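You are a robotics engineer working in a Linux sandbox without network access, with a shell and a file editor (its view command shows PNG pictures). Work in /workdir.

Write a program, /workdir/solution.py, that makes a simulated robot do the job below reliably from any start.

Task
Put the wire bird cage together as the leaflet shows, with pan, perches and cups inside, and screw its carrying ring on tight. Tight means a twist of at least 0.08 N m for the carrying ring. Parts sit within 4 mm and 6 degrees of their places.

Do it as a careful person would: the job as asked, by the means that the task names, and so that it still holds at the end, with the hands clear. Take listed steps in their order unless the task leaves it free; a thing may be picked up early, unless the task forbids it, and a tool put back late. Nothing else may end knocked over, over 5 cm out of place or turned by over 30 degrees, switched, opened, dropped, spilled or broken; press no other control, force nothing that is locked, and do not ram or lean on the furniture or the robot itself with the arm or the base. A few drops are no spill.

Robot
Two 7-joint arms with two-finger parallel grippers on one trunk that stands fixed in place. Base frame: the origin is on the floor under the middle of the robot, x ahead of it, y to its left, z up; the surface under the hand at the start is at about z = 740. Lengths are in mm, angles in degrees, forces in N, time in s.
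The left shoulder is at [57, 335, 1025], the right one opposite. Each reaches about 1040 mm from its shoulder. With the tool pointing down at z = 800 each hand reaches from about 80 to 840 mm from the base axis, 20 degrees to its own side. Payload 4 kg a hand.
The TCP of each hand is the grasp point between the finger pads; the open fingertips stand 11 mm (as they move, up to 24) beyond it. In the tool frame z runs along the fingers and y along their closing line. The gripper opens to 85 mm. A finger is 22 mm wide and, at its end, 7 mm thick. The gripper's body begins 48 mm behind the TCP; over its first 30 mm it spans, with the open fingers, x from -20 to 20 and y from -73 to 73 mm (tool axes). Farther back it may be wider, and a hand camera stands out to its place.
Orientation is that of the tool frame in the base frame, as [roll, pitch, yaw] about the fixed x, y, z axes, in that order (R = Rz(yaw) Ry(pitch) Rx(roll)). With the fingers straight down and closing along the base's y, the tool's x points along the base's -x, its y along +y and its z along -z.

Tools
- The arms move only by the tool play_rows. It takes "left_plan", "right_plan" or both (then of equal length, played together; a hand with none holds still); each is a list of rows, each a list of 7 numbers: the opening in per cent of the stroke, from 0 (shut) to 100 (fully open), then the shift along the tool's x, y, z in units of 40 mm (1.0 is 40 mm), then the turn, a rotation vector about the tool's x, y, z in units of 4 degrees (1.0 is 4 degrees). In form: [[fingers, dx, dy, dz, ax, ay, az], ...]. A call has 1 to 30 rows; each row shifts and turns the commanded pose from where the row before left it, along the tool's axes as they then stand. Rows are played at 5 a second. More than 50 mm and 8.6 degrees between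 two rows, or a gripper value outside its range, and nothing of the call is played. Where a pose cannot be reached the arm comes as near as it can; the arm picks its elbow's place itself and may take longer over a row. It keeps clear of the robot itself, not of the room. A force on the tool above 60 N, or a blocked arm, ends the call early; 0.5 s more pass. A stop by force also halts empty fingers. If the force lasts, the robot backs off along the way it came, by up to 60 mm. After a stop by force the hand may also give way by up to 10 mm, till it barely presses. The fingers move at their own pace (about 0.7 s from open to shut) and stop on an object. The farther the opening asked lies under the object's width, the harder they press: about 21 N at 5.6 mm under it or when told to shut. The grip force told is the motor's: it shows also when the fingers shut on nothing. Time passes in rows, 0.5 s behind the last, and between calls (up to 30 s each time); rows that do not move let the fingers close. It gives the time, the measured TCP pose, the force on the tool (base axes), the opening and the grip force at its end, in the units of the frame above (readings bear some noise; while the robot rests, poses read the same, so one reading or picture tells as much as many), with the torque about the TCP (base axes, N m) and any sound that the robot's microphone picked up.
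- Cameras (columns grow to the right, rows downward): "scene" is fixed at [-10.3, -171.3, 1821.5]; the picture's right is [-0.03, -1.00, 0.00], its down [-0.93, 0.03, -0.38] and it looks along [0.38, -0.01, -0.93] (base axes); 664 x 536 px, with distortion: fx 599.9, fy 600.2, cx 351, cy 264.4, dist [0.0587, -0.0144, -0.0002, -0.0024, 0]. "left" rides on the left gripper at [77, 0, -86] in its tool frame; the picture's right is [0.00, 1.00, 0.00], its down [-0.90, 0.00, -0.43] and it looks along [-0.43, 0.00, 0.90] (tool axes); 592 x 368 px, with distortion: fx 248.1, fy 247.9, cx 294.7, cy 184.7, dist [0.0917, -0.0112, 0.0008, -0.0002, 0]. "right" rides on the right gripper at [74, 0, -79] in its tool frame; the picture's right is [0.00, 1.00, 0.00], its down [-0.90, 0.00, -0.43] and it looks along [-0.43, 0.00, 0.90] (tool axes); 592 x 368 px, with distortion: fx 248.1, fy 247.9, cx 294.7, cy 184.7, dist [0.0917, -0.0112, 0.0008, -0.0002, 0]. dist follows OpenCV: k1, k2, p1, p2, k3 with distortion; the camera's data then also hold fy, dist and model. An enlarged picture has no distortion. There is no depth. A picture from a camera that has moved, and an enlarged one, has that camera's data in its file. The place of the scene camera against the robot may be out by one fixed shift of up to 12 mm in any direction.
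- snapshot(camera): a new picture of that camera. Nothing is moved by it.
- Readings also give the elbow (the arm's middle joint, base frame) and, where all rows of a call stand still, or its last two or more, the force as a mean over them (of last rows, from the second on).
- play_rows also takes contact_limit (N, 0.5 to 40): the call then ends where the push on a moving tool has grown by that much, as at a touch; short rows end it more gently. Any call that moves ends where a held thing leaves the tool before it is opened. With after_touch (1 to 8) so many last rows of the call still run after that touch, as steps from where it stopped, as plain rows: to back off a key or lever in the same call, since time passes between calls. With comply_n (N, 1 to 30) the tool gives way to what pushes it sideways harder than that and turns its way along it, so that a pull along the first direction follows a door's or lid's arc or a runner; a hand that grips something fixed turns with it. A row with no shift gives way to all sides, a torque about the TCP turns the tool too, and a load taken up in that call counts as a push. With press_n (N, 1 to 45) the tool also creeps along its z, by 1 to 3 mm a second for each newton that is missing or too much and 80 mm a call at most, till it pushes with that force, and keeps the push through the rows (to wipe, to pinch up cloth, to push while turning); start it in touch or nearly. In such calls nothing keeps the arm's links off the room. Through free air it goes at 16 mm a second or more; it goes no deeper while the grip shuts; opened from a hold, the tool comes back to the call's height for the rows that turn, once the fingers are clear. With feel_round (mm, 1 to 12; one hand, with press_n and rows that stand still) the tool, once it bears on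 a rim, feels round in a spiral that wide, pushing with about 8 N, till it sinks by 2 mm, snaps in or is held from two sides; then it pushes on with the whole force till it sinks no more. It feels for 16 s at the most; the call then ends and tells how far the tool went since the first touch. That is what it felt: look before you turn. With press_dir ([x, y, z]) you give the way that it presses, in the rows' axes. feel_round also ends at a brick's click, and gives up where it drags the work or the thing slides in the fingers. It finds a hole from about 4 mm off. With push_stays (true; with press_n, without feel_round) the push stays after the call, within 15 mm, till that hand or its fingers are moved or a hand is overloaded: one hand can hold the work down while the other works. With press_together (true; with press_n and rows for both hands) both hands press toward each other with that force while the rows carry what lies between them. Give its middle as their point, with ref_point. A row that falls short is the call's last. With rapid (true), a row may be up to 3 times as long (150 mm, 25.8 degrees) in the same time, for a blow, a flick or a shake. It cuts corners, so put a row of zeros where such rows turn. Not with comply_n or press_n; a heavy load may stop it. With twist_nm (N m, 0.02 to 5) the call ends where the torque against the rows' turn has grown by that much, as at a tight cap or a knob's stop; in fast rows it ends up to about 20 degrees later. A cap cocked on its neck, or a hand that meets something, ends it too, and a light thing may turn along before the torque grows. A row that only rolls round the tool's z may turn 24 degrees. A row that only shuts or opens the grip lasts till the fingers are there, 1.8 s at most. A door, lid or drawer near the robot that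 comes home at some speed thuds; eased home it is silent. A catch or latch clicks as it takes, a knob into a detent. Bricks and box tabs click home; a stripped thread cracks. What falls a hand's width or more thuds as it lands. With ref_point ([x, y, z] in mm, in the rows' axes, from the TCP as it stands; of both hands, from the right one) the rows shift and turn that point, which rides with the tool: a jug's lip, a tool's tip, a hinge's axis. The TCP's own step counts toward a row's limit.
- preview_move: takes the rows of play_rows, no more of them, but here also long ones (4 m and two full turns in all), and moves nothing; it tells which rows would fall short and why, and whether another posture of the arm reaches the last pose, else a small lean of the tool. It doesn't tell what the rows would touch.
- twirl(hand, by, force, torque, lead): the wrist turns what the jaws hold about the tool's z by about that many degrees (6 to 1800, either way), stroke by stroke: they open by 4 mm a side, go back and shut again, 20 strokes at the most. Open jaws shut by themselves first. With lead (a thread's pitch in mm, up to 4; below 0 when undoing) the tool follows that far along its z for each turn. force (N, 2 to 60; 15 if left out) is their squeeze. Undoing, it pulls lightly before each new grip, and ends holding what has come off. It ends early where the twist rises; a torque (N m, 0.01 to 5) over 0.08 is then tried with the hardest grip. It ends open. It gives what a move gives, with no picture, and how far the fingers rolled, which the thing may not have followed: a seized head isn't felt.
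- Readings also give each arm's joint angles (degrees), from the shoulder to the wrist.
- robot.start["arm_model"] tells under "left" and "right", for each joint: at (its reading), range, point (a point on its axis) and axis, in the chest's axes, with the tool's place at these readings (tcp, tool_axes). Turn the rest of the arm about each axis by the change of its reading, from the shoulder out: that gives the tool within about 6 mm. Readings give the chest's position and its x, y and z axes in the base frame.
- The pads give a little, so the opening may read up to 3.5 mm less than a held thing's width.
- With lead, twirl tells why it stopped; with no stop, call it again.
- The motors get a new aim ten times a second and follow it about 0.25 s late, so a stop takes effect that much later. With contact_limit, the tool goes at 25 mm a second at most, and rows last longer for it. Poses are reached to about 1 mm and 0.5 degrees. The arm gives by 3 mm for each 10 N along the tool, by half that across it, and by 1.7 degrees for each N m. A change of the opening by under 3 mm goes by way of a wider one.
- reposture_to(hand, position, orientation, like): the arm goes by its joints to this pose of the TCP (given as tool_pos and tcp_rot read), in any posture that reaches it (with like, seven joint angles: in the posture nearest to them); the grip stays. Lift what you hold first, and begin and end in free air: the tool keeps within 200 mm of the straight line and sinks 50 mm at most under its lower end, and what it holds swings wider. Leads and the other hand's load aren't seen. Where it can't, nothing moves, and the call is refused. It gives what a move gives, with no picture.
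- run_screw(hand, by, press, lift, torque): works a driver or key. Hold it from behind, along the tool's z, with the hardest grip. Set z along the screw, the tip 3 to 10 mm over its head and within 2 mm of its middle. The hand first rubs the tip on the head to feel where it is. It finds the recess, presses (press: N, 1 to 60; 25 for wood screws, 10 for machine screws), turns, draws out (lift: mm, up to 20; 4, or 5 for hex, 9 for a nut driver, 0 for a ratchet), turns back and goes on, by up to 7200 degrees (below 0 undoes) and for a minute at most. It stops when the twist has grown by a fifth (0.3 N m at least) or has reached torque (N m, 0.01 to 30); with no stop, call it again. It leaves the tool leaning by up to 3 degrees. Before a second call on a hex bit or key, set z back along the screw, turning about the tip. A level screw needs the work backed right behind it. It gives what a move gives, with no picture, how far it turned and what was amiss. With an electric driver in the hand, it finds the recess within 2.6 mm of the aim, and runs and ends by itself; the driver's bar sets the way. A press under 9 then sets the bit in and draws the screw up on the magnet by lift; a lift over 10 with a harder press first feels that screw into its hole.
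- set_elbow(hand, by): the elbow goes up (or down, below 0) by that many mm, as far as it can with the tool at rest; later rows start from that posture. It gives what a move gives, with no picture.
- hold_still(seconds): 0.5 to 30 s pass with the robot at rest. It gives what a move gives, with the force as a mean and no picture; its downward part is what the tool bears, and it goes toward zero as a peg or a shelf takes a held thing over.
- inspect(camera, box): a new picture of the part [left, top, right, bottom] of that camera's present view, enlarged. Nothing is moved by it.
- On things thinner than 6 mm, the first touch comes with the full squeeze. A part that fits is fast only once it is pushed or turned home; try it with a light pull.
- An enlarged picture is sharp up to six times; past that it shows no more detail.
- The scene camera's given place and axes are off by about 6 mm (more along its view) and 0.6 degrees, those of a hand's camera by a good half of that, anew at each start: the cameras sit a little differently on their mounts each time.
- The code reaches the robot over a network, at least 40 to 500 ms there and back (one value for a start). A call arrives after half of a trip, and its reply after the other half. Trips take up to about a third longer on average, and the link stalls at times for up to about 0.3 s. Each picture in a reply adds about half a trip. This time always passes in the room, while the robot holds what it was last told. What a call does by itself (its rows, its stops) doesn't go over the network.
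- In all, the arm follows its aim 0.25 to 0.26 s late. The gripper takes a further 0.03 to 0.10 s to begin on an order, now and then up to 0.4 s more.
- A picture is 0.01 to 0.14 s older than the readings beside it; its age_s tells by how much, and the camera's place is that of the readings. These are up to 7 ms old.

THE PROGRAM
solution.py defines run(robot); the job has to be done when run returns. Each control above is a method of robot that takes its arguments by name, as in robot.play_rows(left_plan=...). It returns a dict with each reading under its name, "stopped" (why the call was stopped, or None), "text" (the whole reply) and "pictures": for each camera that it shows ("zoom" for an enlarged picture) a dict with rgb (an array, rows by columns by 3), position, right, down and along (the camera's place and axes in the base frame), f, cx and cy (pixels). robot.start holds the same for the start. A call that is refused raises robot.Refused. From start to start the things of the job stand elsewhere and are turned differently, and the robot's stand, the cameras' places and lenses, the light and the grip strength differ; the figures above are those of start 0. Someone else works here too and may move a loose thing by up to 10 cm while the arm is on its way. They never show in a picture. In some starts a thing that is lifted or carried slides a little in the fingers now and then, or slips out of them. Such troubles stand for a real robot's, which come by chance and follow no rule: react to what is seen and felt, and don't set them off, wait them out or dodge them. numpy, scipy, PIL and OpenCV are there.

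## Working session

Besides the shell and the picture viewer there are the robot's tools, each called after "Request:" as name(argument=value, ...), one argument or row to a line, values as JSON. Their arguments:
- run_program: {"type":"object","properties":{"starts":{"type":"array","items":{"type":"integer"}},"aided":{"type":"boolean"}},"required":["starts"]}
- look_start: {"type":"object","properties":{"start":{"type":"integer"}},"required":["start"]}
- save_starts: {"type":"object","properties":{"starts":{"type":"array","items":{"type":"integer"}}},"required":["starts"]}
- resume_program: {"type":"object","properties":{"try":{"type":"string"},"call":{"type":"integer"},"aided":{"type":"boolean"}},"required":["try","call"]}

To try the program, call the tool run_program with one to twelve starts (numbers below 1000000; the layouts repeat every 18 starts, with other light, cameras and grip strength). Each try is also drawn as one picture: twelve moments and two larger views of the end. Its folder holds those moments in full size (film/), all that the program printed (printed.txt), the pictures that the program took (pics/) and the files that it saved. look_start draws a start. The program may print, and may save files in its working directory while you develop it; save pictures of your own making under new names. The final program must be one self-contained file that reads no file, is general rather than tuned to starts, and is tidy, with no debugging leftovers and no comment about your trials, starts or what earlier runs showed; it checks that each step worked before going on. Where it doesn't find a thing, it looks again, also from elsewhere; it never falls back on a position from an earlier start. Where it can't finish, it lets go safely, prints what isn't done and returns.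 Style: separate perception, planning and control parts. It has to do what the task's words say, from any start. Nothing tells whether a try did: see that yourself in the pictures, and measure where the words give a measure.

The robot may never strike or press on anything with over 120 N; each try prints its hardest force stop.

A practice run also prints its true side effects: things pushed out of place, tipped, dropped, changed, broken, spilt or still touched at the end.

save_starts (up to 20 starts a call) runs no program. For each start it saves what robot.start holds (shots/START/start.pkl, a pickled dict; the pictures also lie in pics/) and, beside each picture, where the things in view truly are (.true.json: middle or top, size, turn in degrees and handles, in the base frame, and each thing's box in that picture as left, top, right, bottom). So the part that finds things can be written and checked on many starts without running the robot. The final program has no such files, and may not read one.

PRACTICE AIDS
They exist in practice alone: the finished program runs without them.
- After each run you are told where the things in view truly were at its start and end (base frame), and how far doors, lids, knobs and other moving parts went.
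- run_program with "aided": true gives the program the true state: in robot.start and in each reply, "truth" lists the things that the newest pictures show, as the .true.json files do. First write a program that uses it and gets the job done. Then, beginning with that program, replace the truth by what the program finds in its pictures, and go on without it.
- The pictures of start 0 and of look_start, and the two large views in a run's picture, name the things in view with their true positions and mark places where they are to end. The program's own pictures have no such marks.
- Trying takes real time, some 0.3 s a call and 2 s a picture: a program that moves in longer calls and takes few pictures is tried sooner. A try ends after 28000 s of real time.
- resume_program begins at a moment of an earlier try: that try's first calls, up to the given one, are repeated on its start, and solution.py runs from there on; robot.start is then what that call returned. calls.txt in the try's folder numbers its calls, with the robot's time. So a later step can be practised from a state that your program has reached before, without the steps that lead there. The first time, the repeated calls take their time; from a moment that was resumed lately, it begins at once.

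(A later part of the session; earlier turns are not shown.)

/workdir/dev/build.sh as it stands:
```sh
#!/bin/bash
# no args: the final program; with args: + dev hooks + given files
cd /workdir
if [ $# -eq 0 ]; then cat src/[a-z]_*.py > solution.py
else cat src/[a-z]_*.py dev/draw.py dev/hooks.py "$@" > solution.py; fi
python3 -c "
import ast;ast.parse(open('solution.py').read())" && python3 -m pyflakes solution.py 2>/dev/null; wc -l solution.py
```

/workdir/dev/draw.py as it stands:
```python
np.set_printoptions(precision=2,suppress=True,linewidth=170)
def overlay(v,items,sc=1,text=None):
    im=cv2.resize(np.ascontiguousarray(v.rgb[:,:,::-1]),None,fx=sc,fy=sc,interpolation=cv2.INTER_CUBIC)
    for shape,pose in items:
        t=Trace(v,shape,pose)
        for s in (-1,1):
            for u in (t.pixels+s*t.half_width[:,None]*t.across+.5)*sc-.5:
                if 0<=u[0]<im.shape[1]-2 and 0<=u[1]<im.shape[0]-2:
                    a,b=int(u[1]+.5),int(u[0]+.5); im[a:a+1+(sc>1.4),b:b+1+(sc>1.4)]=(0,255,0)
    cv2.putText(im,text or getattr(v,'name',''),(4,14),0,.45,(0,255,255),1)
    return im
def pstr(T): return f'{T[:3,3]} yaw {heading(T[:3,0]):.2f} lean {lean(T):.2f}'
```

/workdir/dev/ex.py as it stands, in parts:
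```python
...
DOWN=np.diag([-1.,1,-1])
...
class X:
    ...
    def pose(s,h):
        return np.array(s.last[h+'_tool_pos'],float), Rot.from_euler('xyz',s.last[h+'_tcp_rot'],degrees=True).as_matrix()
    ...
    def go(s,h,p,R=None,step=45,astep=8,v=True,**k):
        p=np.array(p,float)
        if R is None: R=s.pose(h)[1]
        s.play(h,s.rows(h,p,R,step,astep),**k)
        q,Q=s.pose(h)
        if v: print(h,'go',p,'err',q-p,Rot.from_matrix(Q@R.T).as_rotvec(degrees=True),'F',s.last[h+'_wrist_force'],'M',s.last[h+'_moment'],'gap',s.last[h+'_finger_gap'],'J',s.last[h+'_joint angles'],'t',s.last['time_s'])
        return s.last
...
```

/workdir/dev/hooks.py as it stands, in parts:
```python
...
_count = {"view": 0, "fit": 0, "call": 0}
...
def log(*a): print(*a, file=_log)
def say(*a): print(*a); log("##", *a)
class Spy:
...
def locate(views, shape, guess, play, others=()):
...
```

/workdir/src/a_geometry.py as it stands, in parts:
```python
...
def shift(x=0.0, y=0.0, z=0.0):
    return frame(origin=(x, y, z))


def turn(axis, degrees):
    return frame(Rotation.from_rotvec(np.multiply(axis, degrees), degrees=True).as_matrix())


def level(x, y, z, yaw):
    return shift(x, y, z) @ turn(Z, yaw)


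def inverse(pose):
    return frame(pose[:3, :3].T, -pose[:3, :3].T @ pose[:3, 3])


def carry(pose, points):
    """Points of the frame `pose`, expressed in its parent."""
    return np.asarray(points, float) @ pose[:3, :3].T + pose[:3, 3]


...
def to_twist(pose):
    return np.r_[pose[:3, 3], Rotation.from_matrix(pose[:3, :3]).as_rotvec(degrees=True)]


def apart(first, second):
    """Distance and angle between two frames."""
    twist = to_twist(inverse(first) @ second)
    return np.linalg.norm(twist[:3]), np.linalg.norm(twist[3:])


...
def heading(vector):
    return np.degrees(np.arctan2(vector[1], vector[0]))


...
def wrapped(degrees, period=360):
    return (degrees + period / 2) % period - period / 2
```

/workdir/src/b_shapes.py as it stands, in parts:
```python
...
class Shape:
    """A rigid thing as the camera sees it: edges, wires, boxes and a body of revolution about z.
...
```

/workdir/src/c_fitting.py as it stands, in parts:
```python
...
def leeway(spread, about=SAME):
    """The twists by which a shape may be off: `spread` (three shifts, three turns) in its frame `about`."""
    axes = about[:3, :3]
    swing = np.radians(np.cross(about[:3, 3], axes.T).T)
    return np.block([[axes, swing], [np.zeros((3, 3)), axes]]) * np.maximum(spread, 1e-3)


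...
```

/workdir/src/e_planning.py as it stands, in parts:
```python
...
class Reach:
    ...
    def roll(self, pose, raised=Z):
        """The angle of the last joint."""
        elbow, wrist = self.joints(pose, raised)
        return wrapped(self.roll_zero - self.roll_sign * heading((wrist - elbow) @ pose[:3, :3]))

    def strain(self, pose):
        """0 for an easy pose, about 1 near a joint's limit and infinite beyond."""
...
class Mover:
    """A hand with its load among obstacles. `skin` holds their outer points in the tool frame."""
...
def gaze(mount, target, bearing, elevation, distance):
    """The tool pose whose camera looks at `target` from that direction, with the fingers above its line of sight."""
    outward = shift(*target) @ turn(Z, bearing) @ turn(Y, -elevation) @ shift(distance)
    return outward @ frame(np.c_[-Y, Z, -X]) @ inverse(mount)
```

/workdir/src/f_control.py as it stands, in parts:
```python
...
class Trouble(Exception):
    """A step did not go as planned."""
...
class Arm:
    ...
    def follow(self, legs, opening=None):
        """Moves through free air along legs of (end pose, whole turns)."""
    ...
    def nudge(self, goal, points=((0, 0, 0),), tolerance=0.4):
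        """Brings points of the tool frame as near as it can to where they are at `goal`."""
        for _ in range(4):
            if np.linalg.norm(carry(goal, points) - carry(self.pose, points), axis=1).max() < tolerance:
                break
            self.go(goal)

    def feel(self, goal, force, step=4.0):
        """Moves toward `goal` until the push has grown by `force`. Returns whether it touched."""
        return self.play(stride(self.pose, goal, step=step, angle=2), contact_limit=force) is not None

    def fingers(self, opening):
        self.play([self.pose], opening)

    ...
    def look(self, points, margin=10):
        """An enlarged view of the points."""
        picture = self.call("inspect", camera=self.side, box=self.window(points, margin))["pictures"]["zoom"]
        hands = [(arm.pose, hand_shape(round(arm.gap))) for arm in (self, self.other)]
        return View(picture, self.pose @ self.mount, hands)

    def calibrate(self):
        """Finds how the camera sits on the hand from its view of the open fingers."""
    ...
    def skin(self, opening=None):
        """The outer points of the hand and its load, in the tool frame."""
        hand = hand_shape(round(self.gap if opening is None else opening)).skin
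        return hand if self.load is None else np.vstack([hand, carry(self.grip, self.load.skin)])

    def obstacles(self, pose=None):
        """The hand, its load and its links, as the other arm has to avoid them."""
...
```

```bash
cd /workdir; cat > dev/xcommon.py <<'PYEOF'
class Thing:
    def __init__(s, name, shape, pose): s.name, s.shape, s.pose = name, shape, pose
SHAPES = {"cage base": BASE, "tin pan": PAN, "cage roof": ROOF, "long cage wall": LONG_WALL, "ringed cage wall": RINGED_WALL,
          "cage door wall": DOOR_WALL, "wooden perch": PERCH, "blue feed cup": CUP, "carrying ring": RING}
def from_truth(truth):
    out = []
    for t in truth:
        n = t["name"]; c = t["centre"]
        if n == "parts board":
            if t["size"][2] > 20: out.append(Thing("rack", RACK, level(c[0], c[1], 740, t["yaw"])))
            continue
        if n == "leaflet":
            out.append(Thing(n, Shape(boxes=[box((-210, 210), (-96 + 38 * i, 96), (0, 53 * (i + 1))) for i in range(5)], bulk=[box((-210, 210), (-96 + 38 * i, 96), (0, 53 * (i + 1))) for i in range(5)]), level(c[0], c[1], 740, t["yaw"]))); continue
        sh = SHAPES[n]; R = level(*c, t["yaw"])
        if "wall" in n: R = R @ turn(X, -t["tilt"])
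        if n == "wooden perch": R = R @ turn(X, 90)
        out.append(Thing(n, sh, R @ shift(*-sh.middle)))
    return out
class Cell:
    def __init__(s, robot):
        s.robot = Spy(robot)
        s.left, s.right = Arm(s.robot, "left"), Arm(s.robot, "right")
        s.left.other, s.right.other = s.right, s.left
        s.table = 740.0
    def get(s, name): return [t for t in s.things if t.name == name]
    def obst(s, but=()): return [(t.pose, t.shape) for t in s.things if t not in but and t.pose is not None]
    def mover(s, arm, but=(), other=True, opening=None, other_at=None):
        return Mover(arm.reach, arm.skin(opening), s.obst(but) + (arm.other.obstacles(other_at) if other else []), s.table)
    def travel(s, arm, goal, opening=None):
        legs = s.mover(arm).way(arm.pose, goal, arm.elbow - arm.reach.shoulder)
        if legs is None:
            log("no way; parking other"); s.park(arm.other)
            legs = s.mover(arm).way(arm.pose, goal, arm.elbow - arm.reach.shoulder)
        if legs is None: raise Trouble("no way")
        arm.follow(legs, opening)
    def park(s, arm):
        sign = 1 if arm.side == "left" else -1
        goal = shift(330, sign * 480, 1100) @ DOWN
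        legs = s.mover(arm).way(arm.pose, goal, arm.elbow - arm.reach.shoulder)
        if legs is None: raise Trouble("cannot park")
        arm.follow(legs)
    def gazes(s, arm, target, distances, elevations, cost=lambda b: 0, other_at=(None,), room=35):
        c = []
        for d, e, b in itertools.product(distances, elevations, range(0, 360, 12)):
            g = gaze(arm.mount, target, b, e, d)
            k = arm.reach.strain(g) + cost(b) + 0.3 * max(abs(arm.reach.roll(g)) - 150, 0) / 20 + 0.02 * abs(e - elevations[0]) + 0.003 * abs(d - distances[0])
            if np.isfinite(k): c.append((k, b, e, d, g))
        movers = [s.mover(arm, other=o is not False, other_at=o if o is not False else None) for o in other_at]
        for k, b, e, d, g in sorted(c, key=lambda x: x[0]):
            if all(m.room(g) > room for m in movers):
                log("gaze", arm.side, k, b, e, d); return g
        raise Trouble("no gaze")
    def save(s, name="state.pkl"):
        pickle.dump(dict(things=[(t.name, t.pose) for t in s.things], arms={a.side: (a.mount, a.opening, a.grip) for a in (s.left, s.right)}), open(name, "wb"))
        say("saved", name, "call", _count["call"])
def seat(B, k): return B @ turn(Z, 90 * k) @ shift(0, -WALL_AT[1 - k % 2], FLOOR_Z)
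PYEOF
cat > dev/x1.py <<'PYEOF'
def run(robot):
    c = Cell(robot); c.things = from_truth(robot.start["truth"]); L, R = c.left, c.right
    say("cal", L.calibrate(), R.calibrate())
    base, pan = c.get("cage base")[0], c.get("tin pan")[0]
    def see(arm, t, play, views=None, margin=12):
        views = views or [arm.look(carry(t.pose, t.shape.corners), margin)]
        f = locate(views, t.shape, t.pose, play); t.pose = f.pose
        return f
    FLAT = leeway((3, 3, 1, .3, .3, 1.5))
    # base
    c.travel(R, c.gazes(R, carry(base.pose, [0, 0, 100]), (330,), (65,), cost=lambda b: abs(b - 200) / 100, other_at=(False,)))
    say("base", see(R, base, FLAT).quality, pstr(base.pose))
    # pan
    opts = []
    for side, flip, pf in itertools.product((0, 180), (0, 180), (0, 180)):
        g = turn(Z, side) @ shift(0, PAN_HALF[1] - 0.5, PAN_HEIGHT + 10) @ turn(Z, flip) @ DOWN @ shift(-20)
        goal = base.pose @ turn(Z, pf) @ shift(z=FLOOR_Z)
        k = R.reach.strain(pan.pose @ g) + R.reach.strain(goal @ g) + sum(max(abs(R.reach.roll(p @ g)) - 130, 0) / 30 for p in (pan.pose, goal)) + apart(pan.pose, goal)[1] / 200
        room = c.mover(R, [pan], other=False, opening=30).room(pan.pose @ g)
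        opts.append((k + (room < 0) * 10, room, g, pf))
    k, room, g, pf = min(opts, key=lambda o: o[0]); log("pan grip", k, room)
    c.travel(R, shift(z=130) @ pan.pose @ g)
    say("pan", see(R, pan, FLAT).quality, pstr(pan.pose))
    R.go(shift(z=35) @ pan.pose @ g, 30); R.nudge(shift(z=35) @ pan.pose @ g)
    say("touch", R.feel(pan.pose @ g, 5, 8)); R.fingers(0); say("gap", R.gap)
    R.load, R.grip = PAN, inverse(R.pose) @ pan.pose; pan.pose = None
    R.go(shift(z=60) @ R.pose)
    f = locate([R.look(carry(R.pose @ R.grip, PAN.corners))], PAN, R.pose @ R.grip, leeway((2, 2, 2, 3, 2, 2), inverse(R.grip)))
    say("pan in hand", f.quality, to_twist(inverse(R.pose @ R.grip) @ f.pose)); R.grip = inverse(R.pose) @ f.pose
    goal = base.pose @ turn(Z, pf) @ shift(z=FLOOR_Z)
    c.travel(R, shift(z=175) @ goal @ inverse(R.grip)); R.nudge(shift(z=175) @ goal @ inverse(R.grip))
    v = R.look(np.vstack([carry(R.pose @ R.grip, PAN.corners), carry(base.pose, BASE.corners)]))
    f = locate([v], PAN, R.pose @ R.grip, leeway((2, 2, 2, 3, 2, 2), inverse(R.grip))); R.grip = inverse(R.pose) @ f.pose
    fb = locate([v], BASE, base.pose, FLAT, [(f.pose, PAN)]); say("base again", fb.quality, pstr(fb.pose))
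    R.nudge(shift(z=165) @ goal @ inverse(R.grip))
    say("touch", R.feel(shift(z=-3) @ goal @ inverse(R.grip), 4, 5), to_twist(inverse(goal) @ R.pose @ R.grip))
    R.fingers(24); pan.pose = R.pose @ R.grip; R.load = None
    R.go(shift(z=190) @ R.pose)
    f = see(R, pan, FLAT); say("pan placed", f.quality, to_twist(inverse(goal) @ pan.pose))
    c.save("s_pan.pkl")
    # walls
    longs = sorted(c.get("long cage wall"), key=lambda t: -t.pose[0, 3])
    ks = sorted((0, 2), key=lambda k: seat(base.pose, k)[1, 3] - seat(base.pose, k)[0, 3]); ke = sorted((1, 3), key=lambda k: seat(base.pose, k)[1, 3] - seat(base.pose, k)[0, 3])
    for wall, k in [(longs[0], ks[0]), (longs[1], ks[1]), (c.get("cage door wall")[0], ke[0]), (c.get("ringed cage wall")[0], ke[1])]:
        say("=====", wall.name, k)
        sh = wall.shape; half = sh.high[0] - 1.3
        S = seat(base.pose, k); opts = []
        for tilt, flip in itertools.product((0, 15, 30, 45, 55), (0, 180)):
            g = shift(z=WALL_HEIGHT - 6) @ turn(Z, flip) @ turn(Y, tilt) @ DOWN @ shift(z=-9)
            ps = [wall.pose @ g, shift(z=165) @ wall.pose @ g, S @ g, shift(z=165) @ S @ g]
            opts.append((max(L.reach.strain(p) for p in ps) + tilt / 100 + sum(max(abs(L.reach.roll(p)) - 150, 0) / 30 for p in ps), tilt, flip, g))
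        kk, tilt, flip, g = min(opts, key=lambda o: o[0]); say("grip", kk, tilt, flip)
        hover = shift(z=165) @ S @ g
        facing = heading(S[:3, 0])
        watch = c.gazes(R, carry(S, [0, 0, 150]), (350, 320, 390), (35, 42, 28), cost=lambda b: abs(abs(wrapped(b - facing, 180)) - 45) / 30, other_at=(hover, S @ g))
        c.travel(L, c.gazes(L, carry(wall.pose, [0, 0, 100]), (280,), (50, 58), cost=lambda b: abs(abs(wrapped(b - heading(wall.pose[:3, 0]), 180)) - 70) / 40))
        say("wall", see(L, wall, leeway((4, 2, .7, 1.2, .3, 1.5))).quality, pstr(wall.pose))
        c.travel(R, watch, 85)
        c.travel(L, shift(z=50) @ wall.pose @ g, 30); L.nudge(wall.pose @ shift(z=35) @ g)
        L.go(wall.pose @ g); L.nudge(wall.pose @ g); L.fingers(0); say("gap", L.gap, L.force)
        L.load, L.grip = sh, inverse(L.pose) @ wall.pose; was = wall.pose; wall.pose = None
        L.go(was @ shift(z=40) @ inverse(L.grip)); log("weight", L.force, L.moment)
        c.travel(L, shift(z=165) @ S @ inverse(L.grip))
        def measure(play):
            W = L.pose @ L.grip
            spots = [carry(S, [[x, 0, 142], [x, 0, 165]]) for x in (-half, half)]
            vs = [R.look(np.vstack([carry(W, sh.corners), carry(base.pose, BASE.corners)]))] + [R.look(p, 25) for p in spots]
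            fw = locate(vs, sh, W, leeway(play, inverse(L.grip)), [(base.pose, BASE)])
            fb = locate(vs, BASE, base.pose, leeway((1.5, 1.5, 1, .2, .2, .5)))
            base.pose = fb.pose; d = to_twist(inverse(W) @ fw.pose); L.grip = inverse(L.pose) @ fw.pose
            e = carry(inverse(seat(base.pose, k)) @ fw.pose, [[-half, 0, 0], [half, 0, 0]]) - [[-half, 0, 0], [half, 0, 0]]
            say(f"q {fw.quality:.2f} {fb.quality:.2f} corners", e.ravel(), "regrip", d)
            return seat(base.pose, k)
        S = measure((2, 2, 2, 2, 2, 1))
        pts = carry(L.grip, [[-half, 0, 0], [half, 0, 0]])
        for h in (150, 146):
            L.nudge(S @ shift(z=h) @ inverse(L.grip), pts, 0.3)
            S = measure((.5, .5, .5, .3, .3, .3))
        L.nudge(S @ shift(z=145) @ inverse(L.grip), pts, 0.3)
        t = L.feel(S @ shift(z=132) @ inverse(L.grip), 3, 2); say("enter touch", t, to_twist(inverse(S) @ L.pose @ L.grip), L.force)
        measure((.5, .5, .5, .3, .3, .3))
        if t: return
        t = L.feel(S @ shift(z=-3) @ inverse(L.grip), 6, 5); say("down touch", t, to_twist(inverse(S) @ L.pose @ L.grip), L.force)
        L.fingers(24); wall.pose = S; L.load = None
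        L.go(shift(z=60) @ L.pose)
        f = locate([R.look(carry(S, sh.corners))], sh, S, leeway((1, 1, 3, .5, .5, .5)), [(base.pose, BASE)]); say("placed", f.quality, to_twist(inverse(S) @ f.pose))
        c.save(f"s_wall{k}.pkl")
PYEOF
dev/build.sh dev/xcommon.py dev/x1.py
```

```text
1018 solution.py
```

Request:
run_program(
  starts=[16],
  aided=true,
)

```text
start 16: the program ran to its end; ended at 160 s after 119 calls; force stops 0; side effects: cage long is still touched; picture: runs/009_start16/film.png
truly, at the start (base frame, mm): cage base middle [461.0, -170.0, 818.0], turned -90.0 degrees; tin pan middle [328.0, -378.0, 758.0], turned -177.0 degrees; cage roof middle [519.0, -426.0, 791.0], turned -89.0 degrees; long cage wall middle [565.0, 156.0, 819.0], turned -95.0 degrees; long cage wall middle [495.0, 162.0, 819.0], turned -95.0 degrees; ringed cage wall middle [418.0, 169.0, 817.0], turned -95.0 degrees; cage door wall middle [322.0, 177.0, 819.0], turned -95.0 degrees; wooden perch middle [343.0, 68.0, 764.0], turned -95.0 degrees; blue feed cup middle [264.0, -584.0, 757.0], turned -107.0 degrees; wooden perch middle [340.0, 25.0, 764.0], turned -95.0 degrees; blue feed cup middle [316.0, -656.0, 756.0], turned 84.0 degrees; carrying ring middle [494.0, -698.0, 765.0], turned -4.0 degrees; leaflet middle [745.0, -138.0, 873.0], turned -88.0 degrees; parts board middle [429.0, 133.0, 755.0], turned -95.0 degrees; parts board middle [445.0, -453.0, 744.0], turned -89.0 degrees
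truly, at the end (base frame, mm): cage base middle [461.0, -170.0, 818.0], turned -90.0 degrees; tin pan middle [462.0, -170.0, 763.0], turned -89.0 degrees; cage roof middle [519.0, -426.0, 791.0], turned -89.0 degrees; long cage wall middle [527.0, -170.0, 824.0], turned 90.0 degrees; long cage wall middle [395.0, -171.0, 963.0], turned -90.0 degrees; ringed cage wall middle [418.0, 169.0, 817.0], turned -95.0 degrees; cage door wall middle [322.0, 177.0, 819.0], turned -95.0 degrees; wooden perch middle [343.0, 68.0, 764.0], turned -95.0 degrees; blue feed cup middle [264.0, -584.0, 757.0], turned -107.0 degrees; wooden perch middle [340.0, 25.0, 764.0], turned -95.0 degrees; blue feed cup middle [316.0, -656.0, 756.0], turned 84.0 degrees; carrying ring middle [494.0, -698.0, 765.0], turned -4.0 degrees; leaflet middle [745.0, -138.0, 873.0], turned -88.0 degrees; parts board middle [445.0, -453.0, 744.0], turned -89.0 degrees; parts board middle [429.0, 133.0, 755.0], turned -95.0 degrees
cal True True
base 0.91 [ 461.47 -170.21  740.09] yaw -89.62 lean 0.07
pan 0.9590163934426229 [ 327.62 -378.25  749.27] yaw -177.40 lean 0.26
touch False
gap 2.6
pan in hand 0.9120879120879121 [ 0.21  0.37  0.37 -0.27  0.01  0.21]
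base again 0.8378378378378378 [ 461.88 -170.16  740.15] yaw -89.70 lean 0.46
touch True [-0.2   0.87  0.56 -0.08 -0.04 -0.19]
pan placed 0.926530612244898 [ 0.31  0.82  1.66 -1.33 -0.18  0.02]
saved s_pan.pkl call 31
===== long cage wall 2
grip 1.1456955001934235 15 0
wall 0.83 [557.67 157.1  750.31] yaw -94.64 lean 4.08
gap 3.0 [-0.1  0.6  0.6]
q 0.90 0.90 corners [ -0.38   1.98 163.53  -0.38   1.05 162.33] regrip [-1.26  1.05  1.32  0.31  0.52 -0.4 ]
q 0.93 0.89 corners [ -0.57  -1.39 148.81  -0.57  -0.52 148.37] regrip [ 0.02  0.14 -0.32  0.11 -0.06  0.13]
q 0.91 0.89 corners [  0.6    1.33 146.45   0.6    0.5  145.86] regrip [ 0.27  0.33  0.01  0.02  0.03 -0.01]
enter touch False [ -0.83   0.39 131.04   0.16  -0.12   0.12] [-1.  -0.3 -0.9]
q 0.92 0.87 corners [ -0.68   0.33 130.52  -0.68   0.63 131.09] regrip [ 0.04  0.11 -0.15  0.16 -0.02 -0.08]
down touch True [-0.32  0.55  1.9   0.22  0.06  0.06] [ 0.9  0.3 -0.3]
placed 0.88 [-0.08 -0.48  0.08 -0.07  0.08 -0.  ]
saved s_wall2.pkl call 78
===== long cage wall 0
grip 0.15516521790123483 15 180
wall 0.9016666666666666 [486.87 163.4  750.1 ] yaw -94.74 lean 4.47
gap 2.8 [0.4 0.1 0.1]
q 0.93 0.83 corners [  1.53  -2.3  165.53   1.49  -5.5  167.11] regrip [ 1.22  0.07  0.74 -0.46 -0.44 -0.49]
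q 0.94 0.80 corners [ -0.38   0.1  149.52  -0.38   0.3  149.57] regrip [-0.36  0.14  0.09  0.01 -0.03  0.14]
q 0.93 0.82 corners [ -0.2    0.16 145.29  -0.2    0.37 145.28] regrip [-0.12 -0.24 -0.15 -0.01  0.    0.02]
enter touch True [  0.99   0.48 141.51   0.14  -0.59  -0.14] [-1.2 -0.8  0.4]
q 0.94 0.81 corners [  1.25   0.06 140.43   1.24  -0.45 142.46] regrip [ 0.25 -0.68 -0.07 -0.33 -0.01 -0.01]
```

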